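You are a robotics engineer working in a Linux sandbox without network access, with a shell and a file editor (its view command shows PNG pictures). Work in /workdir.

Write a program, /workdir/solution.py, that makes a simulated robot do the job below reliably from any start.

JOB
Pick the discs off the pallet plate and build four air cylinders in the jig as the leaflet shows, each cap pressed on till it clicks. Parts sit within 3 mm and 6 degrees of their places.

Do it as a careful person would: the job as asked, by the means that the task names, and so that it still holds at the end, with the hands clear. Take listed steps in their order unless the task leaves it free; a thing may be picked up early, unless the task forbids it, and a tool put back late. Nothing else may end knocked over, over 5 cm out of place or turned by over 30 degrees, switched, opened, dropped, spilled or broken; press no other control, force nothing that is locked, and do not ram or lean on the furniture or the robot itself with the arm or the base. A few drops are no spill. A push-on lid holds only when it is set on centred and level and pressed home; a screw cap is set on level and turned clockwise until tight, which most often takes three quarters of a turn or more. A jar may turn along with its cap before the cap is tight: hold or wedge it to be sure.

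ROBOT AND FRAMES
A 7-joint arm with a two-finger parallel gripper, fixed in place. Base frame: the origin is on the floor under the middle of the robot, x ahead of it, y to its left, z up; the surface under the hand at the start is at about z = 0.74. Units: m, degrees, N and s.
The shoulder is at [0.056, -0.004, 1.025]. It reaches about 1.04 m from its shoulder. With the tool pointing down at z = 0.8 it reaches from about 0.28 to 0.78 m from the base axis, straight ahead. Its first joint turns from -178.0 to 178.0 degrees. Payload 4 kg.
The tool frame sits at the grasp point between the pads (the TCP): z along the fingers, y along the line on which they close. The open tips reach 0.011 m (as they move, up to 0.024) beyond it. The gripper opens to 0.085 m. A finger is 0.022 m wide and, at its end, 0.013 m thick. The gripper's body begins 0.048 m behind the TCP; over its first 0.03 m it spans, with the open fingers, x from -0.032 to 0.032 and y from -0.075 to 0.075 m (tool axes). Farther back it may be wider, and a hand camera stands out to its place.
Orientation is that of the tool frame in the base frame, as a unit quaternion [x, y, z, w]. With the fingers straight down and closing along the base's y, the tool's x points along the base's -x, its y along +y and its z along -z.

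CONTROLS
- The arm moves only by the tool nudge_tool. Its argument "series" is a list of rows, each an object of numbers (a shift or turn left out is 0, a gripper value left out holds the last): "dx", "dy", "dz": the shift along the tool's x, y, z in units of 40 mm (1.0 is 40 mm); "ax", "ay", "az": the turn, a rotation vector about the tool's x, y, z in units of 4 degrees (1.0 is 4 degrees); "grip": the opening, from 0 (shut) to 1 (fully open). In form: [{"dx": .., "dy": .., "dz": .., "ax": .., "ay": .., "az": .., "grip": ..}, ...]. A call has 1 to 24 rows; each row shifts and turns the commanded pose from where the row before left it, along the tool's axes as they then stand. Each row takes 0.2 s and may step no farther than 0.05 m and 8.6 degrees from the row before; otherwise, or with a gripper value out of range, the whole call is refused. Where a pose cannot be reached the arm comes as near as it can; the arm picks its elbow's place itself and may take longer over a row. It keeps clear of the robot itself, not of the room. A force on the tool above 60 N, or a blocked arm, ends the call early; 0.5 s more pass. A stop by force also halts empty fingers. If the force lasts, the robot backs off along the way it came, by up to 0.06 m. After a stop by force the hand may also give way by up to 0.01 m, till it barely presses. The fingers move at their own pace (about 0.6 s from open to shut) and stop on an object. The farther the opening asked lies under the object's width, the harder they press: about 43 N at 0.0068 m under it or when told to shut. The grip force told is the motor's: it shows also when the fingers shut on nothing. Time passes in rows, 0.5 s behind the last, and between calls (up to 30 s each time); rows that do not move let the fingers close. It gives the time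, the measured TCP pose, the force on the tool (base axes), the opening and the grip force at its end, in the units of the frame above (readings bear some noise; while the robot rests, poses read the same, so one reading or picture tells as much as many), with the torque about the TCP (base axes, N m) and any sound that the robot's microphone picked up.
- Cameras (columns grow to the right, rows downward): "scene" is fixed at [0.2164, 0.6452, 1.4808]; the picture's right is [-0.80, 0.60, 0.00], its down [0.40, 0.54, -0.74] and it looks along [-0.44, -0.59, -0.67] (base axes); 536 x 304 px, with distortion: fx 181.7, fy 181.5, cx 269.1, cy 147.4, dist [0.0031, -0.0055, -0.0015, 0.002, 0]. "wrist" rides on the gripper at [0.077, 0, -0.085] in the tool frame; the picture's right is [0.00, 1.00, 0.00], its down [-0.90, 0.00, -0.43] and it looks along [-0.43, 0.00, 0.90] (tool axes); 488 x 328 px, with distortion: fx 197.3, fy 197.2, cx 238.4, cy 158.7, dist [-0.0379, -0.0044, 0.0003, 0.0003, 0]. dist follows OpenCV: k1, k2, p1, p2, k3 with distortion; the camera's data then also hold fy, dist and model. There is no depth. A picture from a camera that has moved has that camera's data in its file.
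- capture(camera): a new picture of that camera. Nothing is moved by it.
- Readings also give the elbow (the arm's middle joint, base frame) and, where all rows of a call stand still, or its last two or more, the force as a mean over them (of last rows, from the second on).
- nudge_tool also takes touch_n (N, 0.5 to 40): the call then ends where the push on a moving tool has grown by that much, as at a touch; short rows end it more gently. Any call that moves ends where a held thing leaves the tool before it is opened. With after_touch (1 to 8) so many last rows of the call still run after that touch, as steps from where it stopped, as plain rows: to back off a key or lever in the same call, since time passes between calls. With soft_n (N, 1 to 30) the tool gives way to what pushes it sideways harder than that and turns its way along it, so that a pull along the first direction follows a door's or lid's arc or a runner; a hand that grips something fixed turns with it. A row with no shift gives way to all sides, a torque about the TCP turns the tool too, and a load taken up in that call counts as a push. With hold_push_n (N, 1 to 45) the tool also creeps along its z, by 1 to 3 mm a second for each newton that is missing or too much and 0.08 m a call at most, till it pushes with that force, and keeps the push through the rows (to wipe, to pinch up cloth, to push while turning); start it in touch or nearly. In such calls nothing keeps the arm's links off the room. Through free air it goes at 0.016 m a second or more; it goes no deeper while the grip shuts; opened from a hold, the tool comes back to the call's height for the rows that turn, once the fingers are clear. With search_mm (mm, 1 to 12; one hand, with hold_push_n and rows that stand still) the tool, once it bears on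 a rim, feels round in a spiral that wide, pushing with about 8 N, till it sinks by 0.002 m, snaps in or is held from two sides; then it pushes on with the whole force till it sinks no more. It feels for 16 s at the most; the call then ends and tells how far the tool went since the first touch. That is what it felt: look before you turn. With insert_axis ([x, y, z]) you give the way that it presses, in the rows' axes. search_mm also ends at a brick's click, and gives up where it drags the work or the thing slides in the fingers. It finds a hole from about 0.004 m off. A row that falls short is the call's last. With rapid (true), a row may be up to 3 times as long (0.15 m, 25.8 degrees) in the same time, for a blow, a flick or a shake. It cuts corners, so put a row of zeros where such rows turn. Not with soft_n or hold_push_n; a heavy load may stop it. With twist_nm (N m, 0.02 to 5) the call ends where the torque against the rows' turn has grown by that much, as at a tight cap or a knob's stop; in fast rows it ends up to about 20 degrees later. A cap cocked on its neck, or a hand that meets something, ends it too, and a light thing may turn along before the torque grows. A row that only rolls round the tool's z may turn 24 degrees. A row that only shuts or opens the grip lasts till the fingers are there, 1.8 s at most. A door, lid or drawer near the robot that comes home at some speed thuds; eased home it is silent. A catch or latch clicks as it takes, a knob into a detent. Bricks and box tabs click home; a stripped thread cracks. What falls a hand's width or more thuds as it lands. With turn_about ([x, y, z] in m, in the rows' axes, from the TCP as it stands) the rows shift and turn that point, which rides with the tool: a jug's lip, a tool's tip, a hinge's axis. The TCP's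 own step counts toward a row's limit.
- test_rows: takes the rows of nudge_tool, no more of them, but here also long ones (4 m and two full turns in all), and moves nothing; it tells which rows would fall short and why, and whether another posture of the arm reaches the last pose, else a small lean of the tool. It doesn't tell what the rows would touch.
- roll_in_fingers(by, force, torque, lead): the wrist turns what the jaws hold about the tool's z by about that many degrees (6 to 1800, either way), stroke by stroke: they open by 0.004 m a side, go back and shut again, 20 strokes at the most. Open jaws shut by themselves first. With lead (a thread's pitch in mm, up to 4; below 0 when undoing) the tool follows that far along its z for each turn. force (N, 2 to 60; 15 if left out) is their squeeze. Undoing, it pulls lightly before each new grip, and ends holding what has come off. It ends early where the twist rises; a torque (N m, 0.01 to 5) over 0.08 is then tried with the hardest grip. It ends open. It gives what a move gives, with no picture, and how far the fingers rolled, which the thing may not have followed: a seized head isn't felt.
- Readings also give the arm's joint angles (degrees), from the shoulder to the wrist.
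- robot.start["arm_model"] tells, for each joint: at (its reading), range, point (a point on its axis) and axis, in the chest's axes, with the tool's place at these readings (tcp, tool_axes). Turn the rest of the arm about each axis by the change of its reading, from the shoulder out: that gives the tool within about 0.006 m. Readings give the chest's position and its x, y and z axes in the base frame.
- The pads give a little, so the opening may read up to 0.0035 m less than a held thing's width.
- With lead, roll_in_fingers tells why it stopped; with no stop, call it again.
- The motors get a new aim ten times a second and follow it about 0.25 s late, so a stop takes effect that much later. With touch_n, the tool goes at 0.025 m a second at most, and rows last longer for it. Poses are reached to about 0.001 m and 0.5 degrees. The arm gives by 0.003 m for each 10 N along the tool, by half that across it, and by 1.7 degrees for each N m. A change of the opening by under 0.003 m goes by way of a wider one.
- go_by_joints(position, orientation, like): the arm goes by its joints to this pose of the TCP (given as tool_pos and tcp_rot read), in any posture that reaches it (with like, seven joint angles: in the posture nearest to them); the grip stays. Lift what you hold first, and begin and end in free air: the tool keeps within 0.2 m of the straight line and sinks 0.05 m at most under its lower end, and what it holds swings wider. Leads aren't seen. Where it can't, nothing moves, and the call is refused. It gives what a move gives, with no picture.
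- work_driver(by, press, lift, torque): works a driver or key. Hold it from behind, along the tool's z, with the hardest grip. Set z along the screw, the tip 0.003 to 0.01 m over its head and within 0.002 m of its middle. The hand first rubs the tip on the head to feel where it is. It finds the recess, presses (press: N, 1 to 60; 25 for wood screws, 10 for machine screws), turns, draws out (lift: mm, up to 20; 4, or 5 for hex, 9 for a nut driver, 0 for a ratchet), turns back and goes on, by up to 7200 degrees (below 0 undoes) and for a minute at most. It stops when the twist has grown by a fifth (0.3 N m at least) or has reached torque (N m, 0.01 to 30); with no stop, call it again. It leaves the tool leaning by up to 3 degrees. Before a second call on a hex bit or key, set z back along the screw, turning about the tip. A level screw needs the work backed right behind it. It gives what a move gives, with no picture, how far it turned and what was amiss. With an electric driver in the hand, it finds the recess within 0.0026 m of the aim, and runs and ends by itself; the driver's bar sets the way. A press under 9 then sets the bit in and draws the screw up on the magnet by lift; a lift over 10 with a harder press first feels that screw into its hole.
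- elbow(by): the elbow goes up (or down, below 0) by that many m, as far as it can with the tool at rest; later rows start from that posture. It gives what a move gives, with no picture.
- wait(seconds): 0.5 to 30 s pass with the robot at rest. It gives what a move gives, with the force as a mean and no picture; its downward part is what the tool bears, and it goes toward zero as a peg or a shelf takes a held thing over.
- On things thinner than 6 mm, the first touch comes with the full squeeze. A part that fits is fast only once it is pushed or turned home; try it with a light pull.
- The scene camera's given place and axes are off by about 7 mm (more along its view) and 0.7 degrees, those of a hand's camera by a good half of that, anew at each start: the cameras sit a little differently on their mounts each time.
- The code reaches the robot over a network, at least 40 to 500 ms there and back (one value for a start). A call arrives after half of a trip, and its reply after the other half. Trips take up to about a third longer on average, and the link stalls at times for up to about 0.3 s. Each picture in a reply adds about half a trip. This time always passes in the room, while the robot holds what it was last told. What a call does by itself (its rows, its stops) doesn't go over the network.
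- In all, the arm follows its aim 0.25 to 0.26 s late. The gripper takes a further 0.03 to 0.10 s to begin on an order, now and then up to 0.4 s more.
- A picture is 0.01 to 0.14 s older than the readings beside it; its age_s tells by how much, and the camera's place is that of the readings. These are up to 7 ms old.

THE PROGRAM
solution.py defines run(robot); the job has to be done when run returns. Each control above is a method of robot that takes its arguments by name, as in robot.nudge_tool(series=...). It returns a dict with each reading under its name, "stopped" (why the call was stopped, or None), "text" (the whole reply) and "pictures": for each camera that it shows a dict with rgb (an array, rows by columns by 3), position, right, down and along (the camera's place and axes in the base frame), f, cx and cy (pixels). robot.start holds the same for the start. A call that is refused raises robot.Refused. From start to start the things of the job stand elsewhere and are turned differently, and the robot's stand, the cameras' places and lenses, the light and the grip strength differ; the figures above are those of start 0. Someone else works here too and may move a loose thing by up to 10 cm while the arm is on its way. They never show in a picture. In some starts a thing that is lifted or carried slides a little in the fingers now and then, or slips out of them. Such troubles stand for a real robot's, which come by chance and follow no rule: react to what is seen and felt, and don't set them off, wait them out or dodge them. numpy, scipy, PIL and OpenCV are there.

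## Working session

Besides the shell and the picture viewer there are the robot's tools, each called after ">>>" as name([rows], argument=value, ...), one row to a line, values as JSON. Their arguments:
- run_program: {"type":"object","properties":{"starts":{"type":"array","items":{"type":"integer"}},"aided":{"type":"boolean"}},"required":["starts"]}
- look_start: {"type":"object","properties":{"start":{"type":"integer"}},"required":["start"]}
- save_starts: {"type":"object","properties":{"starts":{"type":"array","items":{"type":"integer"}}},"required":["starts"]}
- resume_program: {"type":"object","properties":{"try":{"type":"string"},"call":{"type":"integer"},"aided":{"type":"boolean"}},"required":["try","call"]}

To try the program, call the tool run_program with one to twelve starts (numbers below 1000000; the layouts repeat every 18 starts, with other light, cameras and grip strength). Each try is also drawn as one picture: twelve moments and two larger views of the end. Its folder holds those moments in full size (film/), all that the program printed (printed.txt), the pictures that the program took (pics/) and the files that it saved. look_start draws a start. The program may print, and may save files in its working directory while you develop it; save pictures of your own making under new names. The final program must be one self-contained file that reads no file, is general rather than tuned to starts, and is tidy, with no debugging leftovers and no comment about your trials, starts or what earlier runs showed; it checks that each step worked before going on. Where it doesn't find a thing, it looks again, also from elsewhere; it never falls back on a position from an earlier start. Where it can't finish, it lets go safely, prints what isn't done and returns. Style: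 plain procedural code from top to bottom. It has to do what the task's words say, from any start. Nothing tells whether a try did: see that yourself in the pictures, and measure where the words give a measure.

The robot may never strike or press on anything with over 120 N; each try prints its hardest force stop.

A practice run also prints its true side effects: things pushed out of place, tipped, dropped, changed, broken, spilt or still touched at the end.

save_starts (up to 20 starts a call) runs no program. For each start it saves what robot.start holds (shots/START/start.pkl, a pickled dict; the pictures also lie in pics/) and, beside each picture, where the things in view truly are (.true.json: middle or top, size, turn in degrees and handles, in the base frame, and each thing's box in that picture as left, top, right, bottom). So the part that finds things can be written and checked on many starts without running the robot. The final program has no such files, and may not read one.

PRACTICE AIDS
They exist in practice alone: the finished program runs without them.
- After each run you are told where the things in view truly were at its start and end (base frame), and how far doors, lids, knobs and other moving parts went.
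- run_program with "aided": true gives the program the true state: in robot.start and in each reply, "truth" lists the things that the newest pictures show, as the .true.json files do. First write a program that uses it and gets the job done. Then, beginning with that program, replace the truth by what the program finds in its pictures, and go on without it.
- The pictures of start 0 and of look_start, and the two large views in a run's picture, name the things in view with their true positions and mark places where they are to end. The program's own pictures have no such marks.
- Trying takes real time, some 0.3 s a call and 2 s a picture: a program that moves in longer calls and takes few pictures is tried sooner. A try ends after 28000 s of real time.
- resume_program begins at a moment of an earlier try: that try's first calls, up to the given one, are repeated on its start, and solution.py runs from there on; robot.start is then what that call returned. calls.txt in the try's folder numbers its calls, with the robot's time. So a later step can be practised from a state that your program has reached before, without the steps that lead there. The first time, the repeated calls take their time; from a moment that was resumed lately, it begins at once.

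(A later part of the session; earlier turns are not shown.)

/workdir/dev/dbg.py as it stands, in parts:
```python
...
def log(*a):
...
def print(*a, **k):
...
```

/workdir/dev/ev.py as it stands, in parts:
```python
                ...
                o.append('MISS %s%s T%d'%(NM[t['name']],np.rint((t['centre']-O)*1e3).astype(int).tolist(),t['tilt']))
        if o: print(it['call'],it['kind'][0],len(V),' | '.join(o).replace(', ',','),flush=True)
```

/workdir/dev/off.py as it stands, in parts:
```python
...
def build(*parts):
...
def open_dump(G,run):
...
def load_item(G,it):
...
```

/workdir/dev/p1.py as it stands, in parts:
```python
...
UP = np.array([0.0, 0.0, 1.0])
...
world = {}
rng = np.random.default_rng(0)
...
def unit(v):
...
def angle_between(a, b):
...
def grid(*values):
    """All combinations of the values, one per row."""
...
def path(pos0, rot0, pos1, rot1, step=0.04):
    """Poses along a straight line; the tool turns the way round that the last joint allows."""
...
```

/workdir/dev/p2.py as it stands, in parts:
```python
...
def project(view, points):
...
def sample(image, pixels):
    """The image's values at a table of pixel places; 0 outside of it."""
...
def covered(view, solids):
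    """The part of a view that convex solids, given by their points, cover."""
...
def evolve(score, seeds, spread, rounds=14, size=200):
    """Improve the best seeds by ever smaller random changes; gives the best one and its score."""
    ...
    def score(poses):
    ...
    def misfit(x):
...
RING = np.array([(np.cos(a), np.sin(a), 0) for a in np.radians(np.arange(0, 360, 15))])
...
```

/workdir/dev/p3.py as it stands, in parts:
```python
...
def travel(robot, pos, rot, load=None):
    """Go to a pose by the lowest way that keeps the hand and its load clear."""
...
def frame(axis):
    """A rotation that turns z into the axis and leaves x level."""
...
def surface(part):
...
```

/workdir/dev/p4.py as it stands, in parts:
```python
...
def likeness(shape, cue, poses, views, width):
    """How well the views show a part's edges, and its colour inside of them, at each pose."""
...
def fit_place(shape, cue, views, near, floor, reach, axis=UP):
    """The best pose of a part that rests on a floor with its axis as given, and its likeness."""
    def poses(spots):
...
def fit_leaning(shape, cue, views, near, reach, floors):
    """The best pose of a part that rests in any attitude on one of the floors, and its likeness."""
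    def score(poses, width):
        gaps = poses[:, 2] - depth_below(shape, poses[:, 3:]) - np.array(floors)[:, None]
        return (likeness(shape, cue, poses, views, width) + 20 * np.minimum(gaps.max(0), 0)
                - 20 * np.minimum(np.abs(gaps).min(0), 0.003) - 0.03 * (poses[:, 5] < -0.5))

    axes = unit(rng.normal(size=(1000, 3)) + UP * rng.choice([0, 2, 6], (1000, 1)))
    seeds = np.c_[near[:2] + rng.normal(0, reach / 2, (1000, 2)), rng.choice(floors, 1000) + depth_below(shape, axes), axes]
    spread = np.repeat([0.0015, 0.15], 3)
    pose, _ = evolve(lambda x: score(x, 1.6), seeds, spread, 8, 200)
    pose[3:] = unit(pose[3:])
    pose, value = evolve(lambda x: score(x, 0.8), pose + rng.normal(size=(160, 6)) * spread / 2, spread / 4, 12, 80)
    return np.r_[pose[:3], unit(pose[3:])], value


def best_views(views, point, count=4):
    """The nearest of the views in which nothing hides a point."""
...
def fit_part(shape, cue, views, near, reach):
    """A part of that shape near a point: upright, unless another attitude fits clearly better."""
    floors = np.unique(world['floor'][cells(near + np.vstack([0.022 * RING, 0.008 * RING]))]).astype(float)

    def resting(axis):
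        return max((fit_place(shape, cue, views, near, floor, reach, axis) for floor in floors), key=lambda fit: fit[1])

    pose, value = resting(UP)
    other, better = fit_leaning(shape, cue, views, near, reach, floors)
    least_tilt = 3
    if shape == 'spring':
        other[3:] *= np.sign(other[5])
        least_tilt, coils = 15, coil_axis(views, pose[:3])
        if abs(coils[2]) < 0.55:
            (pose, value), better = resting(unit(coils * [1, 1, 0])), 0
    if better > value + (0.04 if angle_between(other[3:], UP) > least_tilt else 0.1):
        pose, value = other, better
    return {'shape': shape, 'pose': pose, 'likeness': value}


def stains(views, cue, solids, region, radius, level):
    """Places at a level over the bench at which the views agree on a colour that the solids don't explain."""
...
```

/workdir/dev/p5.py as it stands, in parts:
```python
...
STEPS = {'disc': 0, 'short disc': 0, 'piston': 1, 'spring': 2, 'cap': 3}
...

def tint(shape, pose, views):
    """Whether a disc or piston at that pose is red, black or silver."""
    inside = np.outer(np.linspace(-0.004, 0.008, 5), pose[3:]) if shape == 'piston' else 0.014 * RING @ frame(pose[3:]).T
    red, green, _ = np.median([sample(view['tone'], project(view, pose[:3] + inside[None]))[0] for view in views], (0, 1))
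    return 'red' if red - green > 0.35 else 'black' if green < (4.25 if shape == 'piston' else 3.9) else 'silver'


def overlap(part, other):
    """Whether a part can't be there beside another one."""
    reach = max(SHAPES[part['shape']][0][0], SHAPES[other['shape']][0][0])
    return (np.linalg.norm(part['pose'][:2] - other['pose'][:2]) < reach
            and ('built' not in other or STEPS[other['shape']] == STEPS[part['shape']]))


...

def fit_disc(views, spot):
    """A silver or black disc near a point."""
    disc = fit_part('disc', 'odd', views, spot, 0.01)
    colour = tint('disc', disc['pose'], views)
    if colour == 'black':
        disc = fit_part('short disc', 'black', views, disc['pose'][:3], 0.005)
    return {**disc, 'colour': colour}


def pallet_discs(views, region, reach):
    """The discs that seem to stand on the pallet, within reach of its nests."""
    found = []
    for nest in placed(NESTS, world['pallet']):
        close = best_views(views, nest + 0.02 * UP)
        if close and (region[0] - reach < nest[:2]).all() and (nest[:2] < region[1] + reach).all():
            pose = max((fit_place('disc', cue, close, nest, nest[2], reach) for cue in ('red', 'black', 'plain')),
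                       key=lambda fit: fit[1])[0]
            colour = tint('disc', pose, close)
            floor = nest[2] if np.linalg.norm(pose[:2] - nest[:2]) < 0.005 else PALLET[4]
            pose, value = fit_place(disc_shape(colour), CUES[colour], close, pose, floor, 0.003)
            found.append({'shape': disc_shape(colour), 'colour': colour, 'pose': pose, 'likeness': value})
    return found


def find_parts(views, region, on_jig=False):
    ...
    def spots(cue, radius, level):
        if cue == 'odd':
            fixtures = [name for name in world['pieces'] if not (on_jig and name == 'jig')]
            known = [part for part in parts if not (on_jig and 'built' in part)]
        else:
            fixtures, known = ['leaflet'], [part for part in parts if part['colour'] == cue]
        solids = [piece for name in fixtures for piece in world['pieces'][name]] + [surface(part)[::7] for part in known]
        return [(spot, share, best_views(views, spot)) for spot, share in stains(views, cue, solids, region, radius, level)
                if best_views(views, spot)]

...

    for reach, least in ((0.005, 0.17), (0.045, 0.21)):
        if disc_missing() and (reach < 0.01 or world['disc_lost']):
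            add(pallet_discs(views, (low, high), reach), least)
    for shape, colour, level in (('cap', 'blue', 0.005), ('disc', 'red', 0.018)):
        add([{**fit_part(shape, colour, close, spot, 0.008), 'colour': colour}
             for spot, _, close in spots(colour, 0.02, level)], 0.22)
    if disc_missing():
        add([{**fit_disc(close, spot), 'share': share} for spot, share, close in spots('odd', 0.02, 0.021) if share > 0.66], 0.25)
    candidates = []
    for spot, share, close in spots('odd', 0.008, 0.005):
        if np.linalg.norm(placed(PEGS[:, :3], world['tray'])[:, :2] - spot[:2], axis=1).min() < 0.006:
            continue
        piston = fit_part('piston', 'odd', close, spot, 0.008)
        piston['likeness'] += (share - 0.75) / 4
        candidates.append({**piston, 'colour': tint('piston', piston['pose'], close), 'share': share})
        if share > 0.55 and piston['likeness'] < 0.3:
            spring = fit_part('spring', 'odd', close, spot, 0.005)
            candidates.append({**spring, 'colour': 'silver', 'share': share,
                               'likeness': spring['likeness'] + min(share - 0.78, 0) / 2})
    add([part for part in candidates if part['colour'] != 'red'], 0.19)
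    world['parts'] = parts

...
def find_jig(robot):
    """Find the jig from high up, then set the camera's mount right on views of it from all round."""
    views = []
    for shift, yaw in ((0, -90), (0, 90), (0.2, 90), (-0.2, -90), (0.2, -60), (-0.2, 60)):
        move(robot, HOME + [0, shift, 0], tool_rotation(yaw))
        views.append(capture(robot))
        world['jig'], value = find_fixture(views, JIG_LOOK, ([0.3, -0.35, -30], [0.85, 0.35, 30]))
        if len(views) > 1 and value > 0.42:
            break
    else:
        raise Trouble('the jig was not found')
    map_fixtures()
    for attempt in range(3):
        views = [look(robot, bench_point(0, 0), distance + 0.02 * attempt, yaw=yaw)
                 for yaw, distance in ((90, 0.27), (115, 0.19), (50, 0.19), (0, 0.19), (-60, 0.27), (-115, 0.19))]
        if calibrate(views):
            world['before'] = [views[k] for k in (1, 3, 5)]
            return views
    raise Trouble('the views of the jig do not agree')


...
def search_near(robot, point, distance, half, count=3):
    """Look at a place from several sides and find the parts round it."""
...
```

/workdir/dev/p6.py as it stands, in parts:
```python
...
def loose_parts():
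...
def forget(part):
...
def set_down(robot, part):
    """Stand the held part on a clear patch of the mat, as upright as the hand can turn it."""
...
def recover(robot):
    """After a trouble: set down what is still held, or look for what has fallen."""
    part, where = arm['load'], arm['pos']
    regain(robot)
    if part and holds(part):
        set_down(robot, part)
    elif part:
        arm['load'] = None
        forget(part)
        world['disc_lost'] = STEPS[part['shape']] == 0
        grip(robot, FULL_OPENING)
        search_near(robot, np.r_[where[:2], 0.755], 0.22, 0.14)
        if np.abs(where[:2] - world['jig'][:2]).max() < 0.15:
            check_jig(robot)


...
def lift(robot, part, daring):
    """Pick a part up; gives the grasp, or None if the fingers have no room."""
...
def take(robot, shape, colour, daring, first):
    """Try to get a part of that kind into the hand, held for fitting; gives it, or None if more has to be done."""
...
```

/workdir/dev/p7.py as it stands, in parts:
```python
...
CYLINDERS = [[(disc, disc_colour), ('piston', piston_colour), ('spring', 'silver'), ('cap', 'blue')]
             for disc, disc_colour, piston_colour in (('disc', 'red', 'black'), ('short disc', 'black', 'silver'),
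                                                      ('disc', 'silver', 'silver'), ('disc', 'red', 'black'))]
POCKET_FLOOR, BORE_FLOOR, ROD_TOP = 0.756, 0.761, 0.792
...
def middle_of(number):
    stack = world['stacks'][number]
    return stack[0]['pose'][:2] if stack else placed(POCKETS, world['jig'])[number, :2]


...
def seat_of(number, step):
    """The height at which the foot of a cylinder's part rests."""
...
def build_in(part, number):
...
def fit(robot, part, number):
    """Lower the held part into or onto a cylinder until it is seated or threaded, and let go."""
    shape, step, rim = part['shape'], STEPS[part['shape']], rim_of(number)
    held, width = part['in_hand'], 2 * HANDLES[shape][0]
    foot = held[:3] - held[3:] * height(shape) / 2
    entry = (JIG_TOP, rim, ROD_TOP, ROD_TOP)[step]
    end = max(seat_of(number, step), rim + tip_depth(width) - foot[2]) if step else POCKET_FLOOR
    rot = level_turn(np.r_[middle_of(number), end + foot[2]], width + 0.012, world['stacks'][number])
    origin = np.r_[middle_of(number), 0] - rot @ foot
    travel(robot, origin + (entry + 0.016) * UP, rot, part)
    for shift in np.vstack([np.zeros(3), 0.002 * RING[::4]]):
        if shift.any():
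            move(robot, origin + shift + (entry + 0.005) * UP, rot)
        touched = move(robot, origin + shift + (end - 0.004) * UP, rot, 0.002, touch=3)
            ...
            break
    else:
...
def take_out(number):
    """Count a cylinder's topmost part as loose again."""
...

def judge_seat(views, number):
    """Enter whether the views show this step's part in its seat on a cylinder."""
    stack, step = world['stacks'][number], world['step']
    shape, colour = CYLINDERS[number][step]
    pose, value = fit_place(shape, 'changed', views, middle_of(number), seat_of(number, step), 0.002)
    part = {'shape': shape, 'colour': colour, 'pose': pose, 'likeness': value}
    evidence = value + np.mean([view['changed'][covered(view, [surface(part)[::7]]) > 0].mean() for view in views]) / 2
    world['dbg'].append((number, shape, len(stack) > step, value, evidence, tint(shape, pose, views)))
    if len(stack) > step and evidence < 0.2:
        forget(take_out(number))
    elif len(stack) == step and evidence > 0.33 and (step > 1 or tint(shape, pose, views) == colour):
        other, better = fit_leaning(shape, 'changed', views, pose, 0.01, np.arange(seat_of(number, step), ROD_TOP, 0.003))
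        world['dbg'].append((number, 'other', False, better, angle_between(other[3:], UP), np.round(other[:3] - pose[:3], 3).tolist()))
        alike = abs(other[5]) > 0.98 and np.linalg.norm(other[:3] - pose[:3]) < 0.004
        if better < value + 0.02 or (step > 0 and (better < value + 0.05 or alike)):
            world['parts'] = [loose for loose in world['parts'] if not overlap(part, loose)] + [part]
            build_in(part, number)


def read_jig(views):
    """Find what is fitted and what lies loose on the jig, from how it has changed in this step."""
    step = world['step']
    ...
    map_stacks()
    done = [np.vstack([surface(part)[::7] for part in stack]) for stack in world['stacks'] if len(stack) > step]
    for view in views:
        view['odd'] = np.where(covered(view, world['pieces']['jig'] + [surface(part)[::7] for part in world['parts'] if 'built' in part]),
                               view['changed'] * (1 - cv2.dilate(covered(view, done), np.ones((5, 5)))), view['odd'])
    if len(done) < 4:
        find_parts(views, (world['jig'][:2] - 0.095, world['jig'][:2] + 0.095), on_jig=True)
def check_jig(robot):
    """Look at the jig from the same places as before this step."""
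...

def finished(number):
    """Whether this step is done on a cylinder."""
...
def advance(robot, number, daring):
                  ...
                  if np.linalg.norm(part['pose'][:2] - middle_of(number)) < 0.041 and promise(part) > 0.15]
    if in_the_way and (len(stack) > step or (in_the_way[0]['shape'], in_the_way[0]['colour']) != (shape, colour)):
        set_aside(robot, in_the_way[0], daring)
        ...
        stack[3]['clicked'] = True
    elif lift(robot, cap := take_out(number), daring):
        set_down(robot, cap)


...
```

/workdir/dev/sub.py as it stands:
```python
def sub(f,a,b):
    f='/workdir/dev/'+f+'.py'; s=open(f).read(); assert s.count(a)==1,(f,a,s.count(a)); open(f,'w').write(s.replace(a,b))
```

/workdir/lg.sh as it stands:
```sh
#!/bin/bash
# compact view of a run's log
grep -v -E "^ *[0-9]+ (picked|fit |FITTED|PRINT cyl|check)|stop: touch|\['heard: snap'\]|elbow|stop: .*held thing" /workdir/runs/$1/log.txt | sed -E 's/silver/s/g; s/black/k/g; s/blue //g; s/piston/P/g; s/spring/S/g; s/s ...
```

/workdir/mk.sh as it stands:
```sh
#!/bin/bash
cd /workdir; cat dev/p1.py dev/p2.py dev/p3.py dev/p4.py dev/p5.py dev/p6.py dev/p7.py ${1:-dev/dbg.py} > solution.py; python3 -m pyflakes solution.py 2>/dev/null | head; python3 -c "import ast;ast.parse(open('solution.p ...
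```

View /workdir/v/a.png

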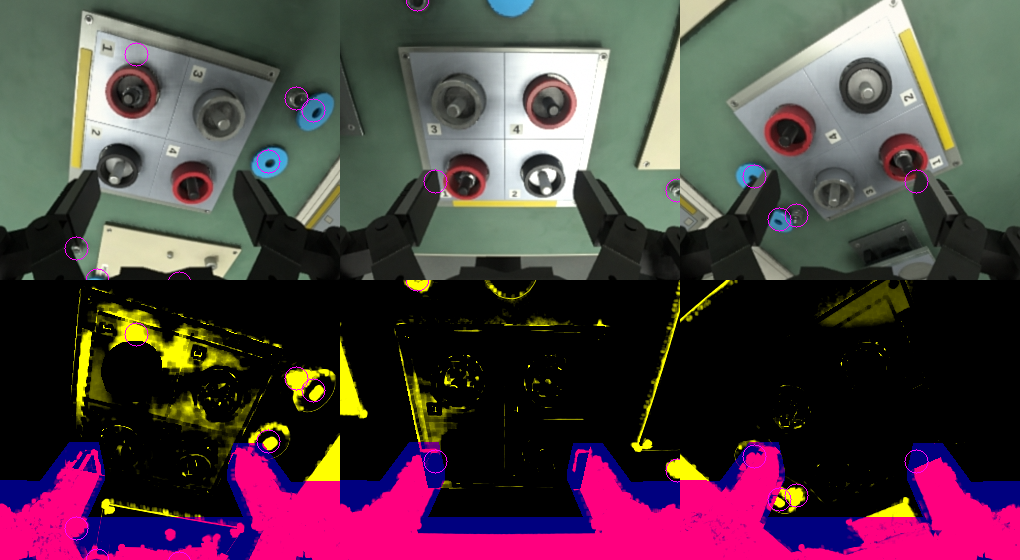

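```bash
cd /workdir && python3 - <<'E'
import sys; sys.path.insert(0,'dev')
from sub import sub
s=open('dev/p5.py').read()
a=s.index('def tint('); b=s.index('def overlap(')
sub('p5',s[a:b],'''def tint(shape, pose, views):
    """Whether a disc or piston at that pose is red, black or silver."""
    inside, percentile, darkest = 0.014 * RING, 50, 3.9
    if shape == 'piston':
        across = [-0.0025, 0, 0.0025]
        inside, percentile, darkest = grid(across, across, np.linspace(-0.006, 0.012, 10)), 25, 4.2
    tones = [sample(view['tone'], project(view, pose[:3] + inside[None] @ frame(pose[3:]).T))[0] for view in views]
    red, green, _ = np.median(np.percentile(tones, percentile, axis=1), 0)
    return 'red' if red - green > 0.35 else 'black' if green < darkest else 'silver'


''')
s=open('dev/p5.py').read()
a=s.index('def fit_disc('); b=s.index('def pallet_discs(')
sub('p5',s[a:b],'''def fit_disc(views, spot, others):
    """A silver or black disc near a point: of the colour that the other discs lack, or else of the one it shows."""
    disc = fit_part('disc', 'odd', views, spot, 0.01)
    lacking = {'black', 'silver'} - {other['colour'] for other in others if STEPS[other['shape']] == 0}
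    colour = lacking.pop() if len(lacking) == 1 else tint('disc', disc['pose'], views)
    if colour == 'black':
        disc = fit_part('short disc', 'odd', views, disc['pose'][:3], 0.005)
    return {**disc, 'colour': colour}


''')
sub('p5',"fit_disc(close, spot)","fit_disc(close, spot, parts)")
sub('p5',"""        return [(spot, share, best_views(views, spot)) for spot, share in stains(views, cue, solids, region, radius, level)
                if best_views(views, spot)]""","""        return [(spot, share, close) for spot, share in stains(views, cue, solids, region, radius, level)
                if len(close := best_views(views, spot)) > (cue == 'odd')]""")
sub('p5',"(share - 0.75) / 4","(share - 0.72) / 3")
sub('p5',"[views[k] for k in (1, 3, 5)]","[views[1], *views[3:]]")
s=open('dev/p4.py').read()
sub('p4',"""    least_tilt = 3
    if shape == 'spring':""","""    least_tilt = 3
    if shape in ('disc', 'short disc', 'cap'):
        other, better = max((other, better), resting(-UP), key=lambda fit: fit[1] - 0.03 * (fit[0][5] == -1))
    if shape == 'spring':""")
sub('p4',"""    axes = unit(rng.normal(size=(1000, 3)) + UP * rng.choice([0, 2, 6], (1000, 1)))
""","""    axes = unit(rng.normal(size=(1500, 3)) + UP * rng.choice([0, 2, 6], (1500, 1)))
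    if shape == 'piston':
        axes[:500] = unit(unit(axes[:500] * [1, 1, 0]) - 0.38 * UP)
""")
sub('p4',"rng.normal(0, reach / 2, (1000, 2)), rng.choice(floors, 1000)","rng.normal(0, reach / 1.6, (1500, 2)), rng.choice(floors, 1500)")
s=open('dev/p7.py').read()
a=s.index('def judge_seat('); b=s.index('def read_jig(')
sub('p7',s[a:b],'''def judge_seat(views, number):
    """Enter whether the views show a part of this step in its seat on a cylinder."""
    stack, step = world['stacks'][number], world['step']
    shape, colour = CYLINDERS[number][step]
    pose, value = fit_place(shape, 'changed', views, middle_of(number), seat_of(number, step), 0.002)
    part = {'shape': shape, 'colour': tint(shape, pose, views) if step < 2 else colour, 'pose': pose, 'likeness': value}
    changed = np.mean([view['changed'][covered(view, [surface(part)[::7]]) > 0].mean() for view in views])
    evidence = value - likeness(shape, 'plain', pose[None], world['before'], 0.8)[0] + changed / 2
    world['dbg'].append((number, shape, len(stack) > step, value, evidence, part['colour']))
    if len(stack) > step and evidence < 0.13:
        forget(take_out(number))
    elif len(stack) == step and evidence > 0.2 and (step or part['colour'] == colour):
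        other, better = fit_leaning(shape, 'changed', views, pose, 0.01, np.arange(seat_of(number, step), ROD_TOP, 0.003))
        world['dbg'].append((number, 'other', False, better, angle_between(other[3:], UP), np.round(other[:3] - pose[:3], 3).tolist()))
        centred = abs(other[5]) > 0.985 and np.linalg.norm(other[:2] - pose[:2]) < 0.0035
        if better < value + 0.02 or (step > 0 and (better < value + 0.05 or centred)):
            world['parts'] = [loose for loose in world['parts'] if not overlap(part, loose)] + [part]
            build_in(part, number)


''')
sub('p7',"""        view['odd'] = np.where(covered(view, world['pieces']['jig'] + [surface(part)[::7] for part in world['parts'] if 'built' in part]),
                               view['changed'] * (1 - cv2.dilate(covered(view, done), np.ones((5, 5)))), view['odd'])
""","""        jig, finished_ones = (cv2.dilate(covered(view, solids), np.ones((5, 5))) for solids in (world['pieces']['jig'] + built, done))
        view['odd'] = np.where(jig, view['changed'] * (1 - finished_ones), view['odd'])
""")
sub('p7',"""    done = [np.vstack(""","""    built = [surface(part)[::7] for stack in world['stacks'] for part in stack]
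    done = [np.vstack(""")
sub('p7',"""    stack = world['stacks'][number]
    return len(stack) > world['step'] and (len(stack) < 4 or 'clicked' in stack[3])
""","""    stack = world['stacks'][number]
    return len(stack) > world['step'] and not misfit(number) and (len(stack) < 4 or 'clicked' in stack[3])
""")
sub('p7',"def finished(number):",'''def misfit(number):
    """Whether a part of the wrong colour has fallen into a cylinder."""
    return any(part['colour'] != colour for part, (_, colour) in zip(world['stacks'][number], CYLINDERS[number]))


def clear_out(robot, number, daring):
    """Take a cylinder's topmost part off and set it down on the mat."""
    part = take_out(number)
    if lift(robot, part, daring):
        set_down(robot, part)


def finished(number):''')
sub('p7',"""    if in_the_way and (len(stack)""","""    if wrong := list(filter(misfit, range(len(CYLINDERS)))):
        clear_out(robot, wrong[0], daring)
    elif in_the_way and (len(stack)""")
sub('p7',"""    elif lift(robot, cap := take_out(number), daring):
        set_down(robot, cap)
""","""    else:
        clear_out(robot, number, daring)
""")
sub('p7',"travel(robot, origin + (entry + 0.016) * UP, rot, part)","travel(robot, origin + (max(entry, 0.775) + 0.016) * UP, rot, part)")
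sub('p6',"""        search_near(robot, np.r_[where[:2], 0.755], 0.22, 0.14)
        if np.abs(where[:2] - world['jig'][:2]).max() < 0.15:
            check_jig(robot)
""","""        search_near(robot, np.r_[where[:2], 0.755], 0.22, 0.14)
    if part and np.abs(where[:2] - world['jig'][:2]).max() < 0.15:
        check_jig(robot)
""")
sub('ev',"        if o: print(","""        if it['kind']=='check' and (verbose or os.environ.get('T')): o.append(' '.join('%d%s%s %.2f/%.2f %s' % (n + 1, s[:2], '*' * b, v, e, c[0] if isinstance(c, str) else c) for n, s, b, v, e, c in W['dbg']))
        if o: print(""")
E
(T=1 timeout 570 python3 dev/ev.py 023_start62 > v/e1.txt 2>&1 &) ; T=1 timeout 570 python3 dev/ev.py 023_start49 0-980 > v/e2.txt 2>&1;  cut -c1-230 v/e1.txt; echo; cut -c1-230 v/e2.txt
```

```text
63 f 17 bCA[140,62,7] T170 L0.40/0.00 e2.4 T14
183 c 3 1di* 0.53/0.96 r 2sh* 0.56/1.02 b 3di* 0.30/0.68 s 4di* 0.55/1.04 r
225 c 3 1pi 0.15/0.07 r 2pi 0.12/0.01 b 3pi 0.09/0.04 b 4pi 0.18/0.01 r
308 f 3 !sPI[72,-176,28] T25 L0.36/0.58 | MISS piston[84,-113,15] T0
319 c 3 1pi* 0.26/0.47 b 2pi 0.11/0.00 b 3pi 0.09/0.04 b 4pi 0.18/0.01 r
473 f 3 !bPI[-111,180,21] T50 L0.21/0.73
492 f 3 !bPI[-110,179,21] T39 L0.20/0.70
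559 c 3 1pi* 0.27/0.48 b 2pi* 0.38/0.68 s 3pi* 0.21/0.36 s 4pi 0.18/-0.00 r
597 c 3 1pi* 0.28/0.48 b 2pi* 0.39/0.68 s 3pi* 0.22/0.36 s 4pi* 0.27/0.44 b
678 f 3 bCA[-39,-284,7] T12 L0.49/0.00 e5.2 T0
688 c 3 1sp* 0.36/0.45 s 2sp 0.18/0.01 s 3sp 0.13/0.04 s 4sp 0.19/0.03 s
776 f 3 MISS spring[0,-64,27] T0
786 c 3 1sp* 0.36/0.44 s 2sp* 0.40/0.41 s 3sp 0.11/0.04 s 4sp 0.18/0.03 s
798 c 3 1sp* 0.35/0.44 s 2sp* 0.39/0.42 s 3sp 0.13/0.05 s 4sp 0.23/0.05 s
824 c 3 1sp* 0.35/0.45 s 2sp* 0.39/0.42 s 3sp* 0.27/0.33 s 4sp 0.23/0.05 s
856 f 3 sSP[4,-115,6] T0 L0.25/0.84 e3.7 T90
866 c 3 1sp* 0.36/0.44 s 2sp* 0.39/0.42 s 3sp* 0.25/0.31 s 4sp 0.22/0.10 s
927 c 3 !sSP[-36,70,81] T86 L0.23/0.77 | 1sp* 0.35/0.43 s 2sp* 0.42/0.45 s 3sp* 0.25/0.31 s 4sp* 0.40/0.48 s
939 c 3 1ca 0.18/0.02 b 2ca 0.22/0.01 b 3ca 0.09/0.02 b 4ca 0.22/0.02 b
980 c 3 1ca 0.21/0.01 b 2ca 0.16/0.06 b 3ca 0.08/0.01 b 4ca 0.22/0.01 b
1086 c 3 1ca* 0.40/0.68 b 2ca 0.16/0.07 b 3ca 0.08/0.01 b 4ca 0.22/0.01 b

64 f 17 !sSP[-69,-95,9] T33 L0.27/0.61
116 f 3 MISS disc[4,-42,33] T180
127 c 3 1di* 0.52/0.99 r 2sh 0.02/0.02 s 3di 0.00/0.01 s 4di -0.01/0.13 s
139 c 3 1di* 0.52/0.99 r 2sh 0.03/0.04 s 3di 0.00/0.02 s 4di -0.01/0.13 s
209 f 15 !sSP[-98,-71,8] T90 L0.21/0.69 | MISS disc[4,-42,33] T180
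223 c 3 bCA[-87,-92,14] T149 L0.30/0.00 e1.6 T46 | !sSP[-87,-76,8] T90 L0.20/0.56 | 1di* 0.53/1.00 r 2sh 0.02/0.03 s 3di 0.00/0.04 s 4di -0.02/0.13 s
273 f 15 MISS disc[4,-42,33] T180
285 c 3 1di* 0.54/1.01 r 2sh 0.02/0.03 s 3di 0.00/0.03 s 4di -0.02/0.13 s
336 f 15 !sSP[-70,-97,9] T47 L0.26/0.61 | MISS disc[4,-42,33] T180
348 c 3 1di* 0.53/0.99 r 2sh 0.04/0.12 s 3di 0.00/0.05 s 4di -0.02/0.13 s
397 f 15 !sDI[11,328,62] T0 L0.18/0.00 | MISS disc[4,-42,33] T180
408 c 3 1di* 0.54/1.01 r 2sh 0.05/0.14 s 3di 0.02/0.05 s 4di -0.01/0.14 s
422 c 3 1di* 0.55/1.01 r 2sh 0.01/0.05 s 3di 0.00/0.04 s 4di -0.03/0.14 s
432 f 3 !sSP[-70,-97,9] T31 L0.25/0.60 | MISS disc[4,-42,33] T180
562 c 3 1di* 0.53/1.00 r 2sh 0.03/0.07 s 3di* 0.28/0.69 s 4di* 0.53/1.01 r
575 f 3 MISS disc[101,-27,11] T0
608 c 3 1di* 0.54/1.01 r 2sh* 0.50/0.98 s 3di* 0.29/0.69 s 4di* 0.55/1.03 r
642 f 3 bCA[-88,-93,15] T143 L0.32/0.00 e2.2 T46 | MISS piston[39,-38,36] T0
652 c 3 1pi 0.14/0.04 r 2pi 0.11/0.01 b 3pi 0.09/0.01 s 4pi 0.24/0.45 b 4ot 0.42/2.69 [-0.002,-0.001,0.013]
664 c 3 1pi 0.15/0.05 r 2pi 0.10/0.00 b 3pi 0.06/0.01 b 4pi 0.25/0.45 b 4ot 0.44/0.69 [-0.002,-0.002,0.012]
684 c 3 1pi 0.15/0.04 r 2pi 0.11/0.01 b 3pi 0.07/0.01 s 4pi 0.25/0.46 b 4ot 0.45/0.64 [-0.002,-0.001,0.012]
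704 c 3 1pi 0.14/0.02 r 2pi 0.11/0.01 b 3pi 0.08/0.01 s 4pi 0.25/0.46 b 4ot 0.44/0.41 [-0.002,-0.001,0.012]
713 f 3 !sSP[-69,-97,8] T23 L0.31/0.65 | MISS piston[39,-38,36] T0
821 f 3 MISS piston[39,-38,36] T0
833 c 3 1pi* 0.26/0.48 b 2pi* 0.38/0.65 s 3pi 0.07/0.02 b 4pi 0.25/0.47 b 4ot 0.45/0.90 [-0.002,-0.001,0.012]
869 c 3 1pi* 0.25/0.47 b 2pi* 0.39/0.66 s 3pi* 0.22/0.36 s 4pi 0.25/0.46 b 4ot 0.44/1.10 [-0.002,-0.001,0.012]
879 f 3 !sSP[-71,-97,9] T32 L0.31/0.65 | MISS piston[39,-38,36] T0
965 f 15 MISS piston[39,-38,36] T0
976 c 3 bCA[-89,-94,17] T136 L0.34/0.00 e4.6 T46 | 1pi* 0.23/0.44 b 2pi* 0.39/0.67 s 3pi* 0.22/0.36 s 4pi 0.25/0.45 b 4ot 0.45/3.42 [-0.002,-0.001,0.013]
```

```bash
cd /workdir && python3 - <<'E'
import sys; sys.path.insert(0,'dev')
from sub import sub
sub('p4',"""    if shape in ('disc', 'short disc', 'cap'):
        other, better = max((other, better), resting(-UP), key=lambda fit: fit[1] - 0.03 * (fit[0][5] == -1))
""","")
sub('p4',"""    pose[3:] = unit(pose[3:])
    pose, value = evolve(lambda x: score(x, 0.8), pose + rng.normal(size=(160, 6)) * spread / 2, spread / 4, 12, 80)
    return""","""    centre, axis = pose[:3], unit(pose[3:])
    guesses = [np.r_[centre, axis]]
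    if shape not in ('piston', 'spring'):
        guesses.append(np.r_[centre + 0.004 * (shape == 'cap') * axis, -axis])
    pose, value = max((evolve(lambda x: score(x, 0.8), guess + rng.normal(size=(160, 6)) * spread / 2, spread / 4, 12, 80)
                       for guess in guesses), key=lambda fit: fit[1])
    return""")
sub('p5',"""        disc = fit_part('short disc', 'odd', views, disc['pose'][:3], 0.005)
""","""        disc = max((fit_part('short disc', cue, views, disc['pose'][:3], 0.005) for cue in ('odd', 'black')),
                   key=lambda part: part['likeness'])
""")
sub('p5',"""    parts = [part for part in world['parts'] if 'built' in part
             or (part['pose'][:2] < low + 0.01).any() or (part['pose'][:2] > high - 0.01).any()]
""","""
    def in_sight(part):
        centre = part['pose'][:3]
        return ((low + 0.01 < centre[:2]).all() and (centre[:2] < high - 0.01).all() and len(best_views(views, centre)) > 1
                and (on_jig or not over_jig(part) or part['colour'] in ('red', 'blue')))

    parts = [part for part in world['parts'] if 'built' in part or not in_sight(part)]
""")
sub('p5',"def disc_shape(",'''def over_jig(part):
    return np.abs(part['pose'][:2] - world['jig'][:2]).max() < 0.085


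def disc_shape(''')
sub('p6',"if np.abs(centre[:2] - world['jig'][:2]).max() < 0.08:","if over_jig(part):")
sub('p7',"evidence < 0.13","evidence < 0.18")
E
python3 dev/ev.py 023_start49 100-140 v;python3 dev/ev.py 023_start49 575-642 v; python3 dev/ev.py 023_start62 308-308 v;  python3 dev/ev.py 023_start62 63-63 v; python3 dev/t29.py 023_start49,575,101,-27,11 023_start62,308,72,-176,28
```

```text
116 f 3 bPI[102,-123,16] T0 L0.49/0.90 e1.1 T0 | bCA[-88,-92,14] T42 L0.40/0.00 e0.9 T46 | MISS disc[4,-42,33] T180
127 c 3 bCA[-88,-92,14] T42 L0.40/0.00 e1.0 T46 | bSH[5,-41,34] T178 L0.36/0.85 e0.8 T180 | 1di* 0.52/0.99 r 2sh 0.02/0.02 s 3di 0.00/0.01 s 4di -0.01/0.13 s
139 c 3 bCA[-88,-92,14] T42 L0.40/0.00 e1.0 T46 | bSH[5,-41,33] T0 L0.32/0.85 e0.3 T180 | 1di* 0.52/0.99 r 2sh 0.03/0.04 s 3di 0.00/0.03 s 4di -0.02/0.12 s
575 f 3 sSP[144,30,6] T0 L0.37/0.84 e2.5 T0 | bSH[101,-27,11] T0 L0.25/0.80 e0.2 T0 | bPI[133,-13,16] T0 L0.23/0.85 e1.0 T0
608 c 3 bCA[-88,-92,13] T40 L0.38/0.00 e1.5 T46 | 1di* 0.54/1.01 r 2sh* 0.50/0.99 b 3di* 0.29/0.69 s 4di* 0.55/1.03 r
621 f 3 bPI[101,-123,16] T0 L0.38/0.89 e0.8 T0
642 f 3 bCA[-88,-91,14] T45 L0.39/0.00 e0.7 T46 | MISS piston[39,-38,36] T0
308 f 3 sPI[84,-112,16] T0 L0.43/0.89 e1.2 T0 | sSP[-81,-161,6] T0 L0.44/0.80 e1.0 T0 | bPI[-144,20,10] T110 L0.42/0.89 e1.5 T111 | sPI[8,-110,10] T111 L0.31/0.85 e1.4 T111
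63 f 17 rDI[10,311,59] T0 L0.65/0.00 e2.1 T0 | rDI[9,186,59] T0 L0.51/0.00 e1.4 T0 | bSH[70,186,57] T0 L0.42/0.00 e1.6 T0 | sDI[71,311,59] T0 L0.23/0.00 e2.5 T0 | bCA[-38,-284,12] T0 L0.47/0.00 e0.6 T0 | bCA[122,-5,4] T0 L0.47/0.00 e0.5 T0 | bCA[79,-190,12] T0 L0.46/0.00 e0.2 T0 | bCA[138,62,6] T7 L0.43/0.00 e1.5 T14 | bPI[-155,-9,16] T0 L0.56/0.90 e1.1 T0 | bPI[276,-345,16] T0 L0.54/0.90 e1.6 T0 | sPI[-21,-124,16] T0 L0.48/0.82 e0.6 T0 | sPI[84,-112,16] T0 L0.45/0.89 e1.2 T0 | !sSP[-79,-161,6] T0 L0.45/0.89 | sSP[215,-226,6] T0 L0.40/0.86 e1.1 T0 | !sSP[114,68,6] T0 L0.39/0.84 | sSP[184,-328,6] T0 L0.38/0.87 e0.7 T0
575 [('piston', [133.0, -12.0, 15.0], 0), ('disc', [101.0, -27.0, 11.0], 0), ('spring', [141.0, 29.0, 5.0], 0)]
308 [('cap', [79.0, -190.0, 12.0], 0)]
```

View /workdir/v/a.png

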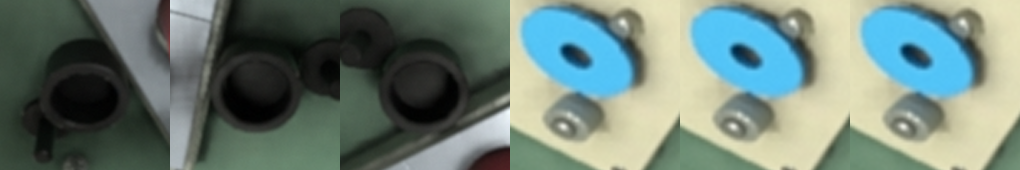

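```bash
cd /workdir && python3 - <<'E'
import sys; sys.path.insert(0,'dev')
from sub import sub
sub('p4',"""    pose, value = resting(UP)
""","""    pose, value = resting(UP)
    if shape not in ('piston', 'spring'):
        pose, value = max((pose, value), resting(-UP), key=lambda fit: fit[1] + 0.005 * fit[0][5])
""")
sub('p4',"- 0.03 * (poses[:, 5] < -0.5))","- 0.02 * (poses[:, 5] < -0.5))")
sub('p4',"angle_between(other[3:], UP) > least_tilt","angle_between(other[3:], pose[3:]) > least_tilt")
sub('p5',"if share > 0.66], 0.25)","if share > 0.66], 0.21)")
E
cat > dev/t34.py <<'E'
import sys; sys.path.insert(0,'/workdir/dev')
from off import *
G=build('p1','p2','p3','p4','p5','p6','p7'); globals().update(G)
R={}
for run in sys.argv[1:]:
    D=open_dump(G,run); J=world['jig']; seen={}
    for it in D['dump']:
        if it['kind'] not in('find','check') or len(it['views'])>4: continue
        V=None
        for t in it['truth']:
            if t['name'] not in('cylinder disc','cylinder cap') or t['tilt'] not in(0,180) or t['centre'][2]>0.779: continue
            P=np.array(t['centre']); key=(t['name'],round(P[0],2),round(P[1],2))
            if seen.get(key,0)>3 or ('disc' in t['name'] and it.get('step',1)>0 and np.abs(P[:2]-J[:2]).max()<0.06): continue
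            if 'region' in it and not((P[:2]>it['region'][0]).all() and (P[:2]<it['region'][1]).all()): continue
            if V is None: V=load_item(G,it)
            C=best_views(V,P)
            if len(C)<2: continue
            seen[key]=seen.get(key,0)+1
            shape='cap' if 'cap' in t['name'] else 'short disc' if t['size'][2]<0.024 else 'disc'
            cue='blue' if shape=='cap' else 'red' if tint('disc',np.r_[P,UP],C)=='red' else 'odd'
            u,d=(fit_place(shape,cue,C,P,t['foot_top_z'][0],0.004,a)[1] for a in(UP,-UP))
            R.setdefault((shape,cue,t['tilt']),[]).append(round(u-d,2))
for k,v in R.items(): print(k,len(v),np.sort(v)[:10],np.sort(v)[-3:])
E
(python3 dev/t34.py 023_start62 022_start24 017_start22 018_start21 > v/e1.txt &) ; python3 dev/t34.py 023_start49 022_start26 017_start48 018_start50 021_start34; sleep 10; cat v/e1.txt
```

```text
('disc', 'red', 0) 22 [0.13 0.13 0.13 0.14 0.14 0.14 0.14 0.15 0.15 0.15] [0.15 0.16 0.16]
('short disc', 'odd', 180) 4 [-0.06 -0.06 -0.06 -0.05] [-0.06 -0.06 -0.05]
('disc', 'odd', 0) 11 [0.09 0.1  0.1  0.1  0.1  0.1  0.11 0.11 0.11 0.11] [0.11 0.11 0.11]
('short disc', 'odd', 0) 9 [0.09 0.12 0.12 0.12 0.12 0.13 0.13 0.13 0.13] [0.13 0.13 0.13]
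('cap', 'blue', 0) 18 [0.04 0.04 0.08 0.11 0.11 0.12 0.15 0.16 0.17 0.17] [0.22 0.22 0.29]
('disc', 'odd', 0) 7 [0.1  0.1  0.1  0.11 0.12 0.13 0.16] [0.12 0.13 0.16]
('short disc', 'odd', 0) 6 [0.11 0.11 0.11 0.12 0.13 0.14] [0.12 0.13 0.14]
('disc', 'red', 0) 6 [0.11 0.11 0.11 0.12 0.14 0.15] [0.12 0.14 0.15]
('cap', 'blue', 0) 29 [0.06 0.07 0.07 0.07 0.09 0.09 0.1  0.1  0.1  0.11] [0.23 0.23 0.26]
```

```bash
cd /workdir && python3 - <<'E'
import sys; sys.path.insert(0,'dev')
from sub import sub
sub('p4',"key=lambda fit: fit[1] + 0.005 * fit[0][5])","key=lambda fit: fit[1])")
E
cat > dev/flip.py <<'E'
FLIP = [False]
_inspect = inspect
def inspect(robot, part):
    part = _inspect(robot, part)
    if part and FLIP[0]:
        if part['pose'][5] < -0.9: FLIP[0] = False; log('FLIPPED')
        else:
            part['pose'][:3] += 0.004 * (part['shape'] == 'cap') * part['pose'][3:]; part['pose'][3:] *= -1
    return part
def do_step(robot):
    if world['step']: return
    for shape, colour in (('cap', 'blue'), ('short disc', 'black'), ('disc', 'silver')):
        FLIP[0] = True; world['searches'] = 0; troubles = 0; log('=== test', shape)
        P = [p for p in loose_parts() if (p['shape'], p['colour']) == (shape, colour)]
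        keep = min(P, key=lambda p: p['pose'][0]); hidden = [p['pose'][:2] for p in P if p is not keep]
        world['vain'] += hidden * 10
        for k in range(9):
            try:
                if part := take(robot, shape, colour, troubles, []):
                    set_down(robot, part); break
            except Trouble as t:
                print('cylinder', t); troubles += 1; recover(robot)
            if world['searches']: break
E
cat dev/dbg.py dev/flip.py > /tmp/d.py; ./mk.sh /tmp/d.py
```

```text
(no output)
```

>>> run_program(starts=[54,57], aided=true)

```text
start 54: the program ran to its end; ended at 1120 s after 545 calls; force stops 0; side effects: none; picture: runs/024_start54/film.png
truly, at the start (base frame, m): cylinder disc middle [0.509, 0.283, 0.798], turned -90.0 degrees; rod piston middle [0.38, -0.377, 0.755], turned -113.0 degrees; cylinder disc middle [0.571, 0.157, 0.797], turned -90.0 degrees; rod piston middle [0.509, -0.367, 0.763], turned -151.0 degrees; return spring middle [0.692, -0.348, 0.745], turned 98.0 degrees; cylinder disc middle [0.571, 0.283, 0.798], turned -90.0 degrees; rod piston middle [0.527, -0.302, 0.763], turned -59.0 degrees; return spring middle [0.603, -0.15, 0.745], turned 177.0 degrees; cylinder disc middle [0.509, 0.157, 0.798], turned -90.0 degrees; rod piston middle [0.465, -0.28, 0.763], turned 112.0 degrees; return spring middle [0.541, -0.437, 0.745], turned -75.0 degrees; cylinder cap middle [0.583, -0.305, 0.752], turned -87.0 degrees; cylinder cap middle [0.404, -0.23, 0.744], turned 95.0 degrees; cylinder cap middle [0.651, -0.447, 0.744], turned 175.0 degrees; cylinder cap middle [0.661, -0.215, 0.75], turned -103.0 degrees; pallet plate middle [0.54, 0.22, 0.767], turned 0.0 degrees
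truly, at the end (base frame, m): cylinder disc middle [0.509, 0.283, 0.798], turned -90.0 degrees; rod piston middle [0.38, -0.377, 0.755], turned -113.0 degrees; return spring middle [0.76, -0.244, 0.745], turned -114.0 degrees; cylinder disc middle [0.4, 0.279, 0.751], turned 82.0 degrees; rod piston middle [0.509, -0.367, 0.763], turned -151.0 degrees; return spring middle [0.692, -0.348, 0.745], turned 98.0 degrees; cylinder disc middle [0.428, 0.396, 0.76], turned 60.0 degrees; rod piston middle [0.527, -0.302, 0.763], turned -59.0 degrees; return spring middle [0.603, -0.15, 0.745], turned 177.0 degrees; cylinder disc middle [0.509, 0.157, 0.798], turned -90.0 degrees; rod piston middle [0.465, -0.28, 0.763], turned 112.0 degrees; return spring middle [0.541, -0.437, 0.745], turned -75.0 degrees; cylinder cap middle [0.583, -0.305, 0.752], turned -87.0 degrees; cylinder cap middle [0.416, -0.464, 0.744], turned -169.0 degrees; cylinder cap middle [0.651, -0.447, 0.744], turned 175.0 degrees; cylinder cap middle [0.661, -0.215, 0.75], turned -103.0 degrees
All four cylinders are built.

start 57: the program ran to its end; ended at 1085 s after 576 calls; force stops 0; side effects: none; picture: runs/024_start57/film.png
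truly, at the start (base frame, m): cylinder disc middle [0.559, 0.283, 0.798], turned -90.0 degrees; rod piston middle [0.639, -0.136, 0.755], turned -34.0 degrees; return spring middle [0.721, -0.147, 0.745], turned -28.0 degrees; cylinder disc middle [0.621, 0.157, 0.797], turned -90.0 degrees; rod piston middle [0.748, -0.425, 0.755], turned -7.0 degrees; return spring middle [0.584, -0.227, 0.753], turned -136.0 degrees; cylinder disc middle [0.621, 0.283, 0.798], turned -90.0 degrees; rod piston middle [0.533, -0.337, 0.763], turned 73.0 degrees; return spring middle [0.408, -0.133, 0.745], turned -91.0 degrees; cylinder disc middle [0.559, 0.157, 0.798], turned -90.0 degrees; rod piston middle [0.588, -0.35, 0.763], turned 87.0 degrees; return spring middle [0.607, -0.278, 0.753], turned -58.0 degrees; cylinder cap middle [0.693, 0.073, 0.744], turned 23.0 degrees; cylinder cap middle [0.683, -0.05, 0.744], turned 78.0 degrees; cylinder cap middle [0.484, -0.409, 0.744], turned 47.0 degrees; cylinder cap middle [0.428, -0.152, 0.744], turned 77.0 degrees
truly, at the end (base frame, m): cylinder disc middle [0.559, 0.283, 0.798], turned -90.0 degrees; rod piston middle [0.639, -0.136, 0.755], turned -34.0 degrees; return spring middle [0.721, -0.147, 0.745], turned -28.0 degrees; cylinder disc middle [0.448, 0.124, 0.751], turned 63.0 degrees; rod piston middle [0.748, -0.425, 0.755], turned -7.0 degrees; return spring middle [0.584, -0.227, 0.753], turned -136.0 degrees; cylinder disc middle [0.463, 0.292, 0.76], turned 44.0 degrees; rod piston middle [0.533, -0.337, 0.763], turned 73.0 degrees; return spring middle [0.408, -0.133, 0.745], turned -91.0 degrees; cylinder disc middle [0.559, 0.157, 0.798], turned -90.0 degrees; rod piston middle [0.588, -0.35, 0.763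], turned 87.0 degrees; cylinder cap middle [0.693, 0.073, 0.744], turned 23.0 degrees; cylinder cap middle [0.683, -0.05, 0.744], turned 78.0 degrees; cylinder cap middle [0.484, -0.409, 0.744], turned 47.0 degrees; cylinder cap middle [0.431, -0.335, 0.744], turned 159.0 degrees; pallet plate middle [0.59, 0.22, 0.767], turned 0.0 degrees
All four cylinders are built.
```

```bash
cd /workdir; for r in 024_start54 024_start57; do ./lg.sh $r 150 | grep -v "tests" | grep -E "^ *[0-9]+ " | grep -v "set down" | sed -n '3,200p' | awk '/find/{keep=$0; next} {if ($0 !~ /grasp/ && keep) print keep; keep=""; print}'; done
```

```text
  60 === test cap
  71 grasp cap [-96,-200,8] T180 L0.43 err[-0.3,-0.2,4] -> cost 15.4 d0 bite 4.5 yaw 52 lean -29
  97 grasp cap [-76,-419,8] T180 L0.44 err[0.2,0.2,4] -> cost 15.4 d0 bite 4.5 yaw -157 lean -29
 122 grasp cap [-78,-417,8] T180 L0.43 err[0.3,-0.1,4] -> cost 15.4 d0 bite 4.5 yaw -157 lean -29
 131 TROUBLE c[390.7,-465,787.3] 32.4 [-90,63,-34,75,-7,54,67]
 154 grasp cap [-84,-428,8] T180 L0.44 err[-0,-0.2,4] -> cost 15.5 d0 bite 5.9 yaw -150 lean -9
 178 grasp cap [-87,-421,8] T180 L0.43 err[0.2,-0.4,4] -> cost 15.5 d0 bite 4.5 yaw -127 lean -29
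 203 grasp cap [-119,-488,8] T180 L0.46 err[-0.2,-0.2,4] -> cost 15.5 d0 bite 4.4 yaw 45 lean -40
 228 find 3v cap [-88,-459,4] T180 L0.44
 228 FLIPPED
 228 grasp cap [-88,-459,4] T180 L0.44 err[-0.2,0.2,0] T180 -> cost 20.3 d0 bite 2.4 yaw 7 lean -9
 253 grasp cap [-86,-440,4] T180 L0.44 err[0,-0.2,0] T180 -> cost 20.3 d0 bite 1.7 yaw -157 lean -20
 261 TROUBLE c[424.9,-466.8,782.4] 32.9 [-19,59,40,79,-11,47,-97]
 285 grasp cap [-92,-454,4] T180 L0.41 err[-0.6,0,0] T180 -> cost 20.3 d0 bite 1.7 yaw -165 lean -20
 299 === test D
 309 grasp k D [71,186,57] T180 L0.47 err[0.2,-0.8,0] -> cost 12.2 d0 bite 6.4 yaw -90 lean -50
 335 grasp k D [-95,284,20] T90 L0.30/0.66 err[-0.5,0.7,-0.1] T90 -> cost 6.1 d0 bite 7.9 yaw -45 lean -10
 360 find 3v k D [-104,295,11] T180 L0.27/0.80
 360 FLIPPED
 360 grasp k D [-104,295,11] T180 L0.27/0.80 err[0.4,0.6,0] T180 -> cost 12.2 d0 bite 10.5 yaw 90 lean -40
 386 grasp k D [-93,310,20] T89 L0.26/0.66 err[0.4,-0.2,-0] T90 -> cost 6.1 d0 bite 7.9 yaw -42 lean -9
 411 grasp k D [-103,314,11] L0.38/0.80 err[-0.4,0.4,0] -> cost 0.0 d1 bite 11.0 yaw 45
 420 === test D
 429 grasp s D [72,312,59] T180 L0.24 err[0.6,-1.2,0.5] -> cost 11.9 d0 bite 6.2 yaw 135 lean -50
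 477 find 3v  MISS D [-72,426,20] T90
 478 SEARCH BENCH
 543 find 4v 
 543 PRINT All four cylinders are built.
  62 === test cap
  74 grasp cap [-122,-122,8] T180 L0.47 err[-0.4,0,4] -> cost 15.6 d0 bite 4.5 yaw -22 lean -29
 100 grasp cap [-96,-150,8] T180 L0.46 err[0.4,0.1,4] -> cost 15.3 d0 bite 4.5 yaw -29 lean -29
 125 grasp cap [-98,-145,8] T180 L0.45 err[0.2,-0.3,4] -> cost 15.4 d0 bite 4.5 yaw -112 lean -29
 151 grasp cap [-122,-292,8] T180 L0.46 err[0.4,-0.3,4] -> cost 15.4 d0 bite 4.5 yaw -15 lean -29
 176 grasp cap [-89,-275,8] T180 L0.44 err[0,-0.4,4] -> cost 15.4 d0 bite 4.5 yaw -135 lean -29
 201 grasp cap [-116,-294,8] T180 L0.46 err[0.3,-0,4] -> cost 15.4 d0 bite 4.5 yaw -7 lean -29
 226 grasp cap [-91,-274,8] T180 L0.45 err[-0.1,-0.5,4] -> cost 15.4 d0 bite 4.5 yaw -135 lean -29
 251 grasp cap [-109,-270,20] T90 L0.33 err[2.4,4.1,0] T88 -> cost 5.4 d0 bite 7.0 yaw -113 lean -30
 276 find 3v cap [-110,-290,4] T180 L0.49
 276 FLIPPED
 276 grasp cap [-110,-290,4] T180 L0.49 err[0.4,0.1,0] T180 -> cost 20.2 d0 bite 2.4 yaw -29 lean -9
 289 === test D
 297 grasp k D [71,187,57] T180 L0.46 err[0.2,-0.5,0] -> cost 12.7 d0 bite 6.4 yaw -60 lean -50
 324 grasp k D [-87,163,20] T90 L0.34/0.67 err[0.1,0.1,-0.4] T90 -> cost 5.5 d0 bite 7.6 yaw -51 lean -28 roll -14
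 350 find 3v k D [-91,171,11] T180 L0.30/0.80
 350 FLIPPED
 350 grasp k D [-91,171,11] T180 L0.30/0.80 err[-0.2,0,0] T180 -> cost 12.3 d0 bite 8.6 yaw 105 lean -40
 360 TROUBLE c[450.9,155.8,793.8] 32.1 [69,57,26,101,31,54,-64]
 392 find 3v cap [-66,-379,4] L0.46
 393 SEARCH BENCH
 455 find 4v 
 455 === test D
 463 grasp s D [72,312,59] T180 L0.29 err[0.7,-1,0.5] -> cost 11.7 d0 bite 6.2 yaw 135 lean -50
 510 find 3v s P [-17,-307,24] L0.42/0.78 | cap [-66,-379,4] L0.46
 511 SEARCH BENCH
 574 find 4v 
 574 PRINT All four cylinders are built.
```

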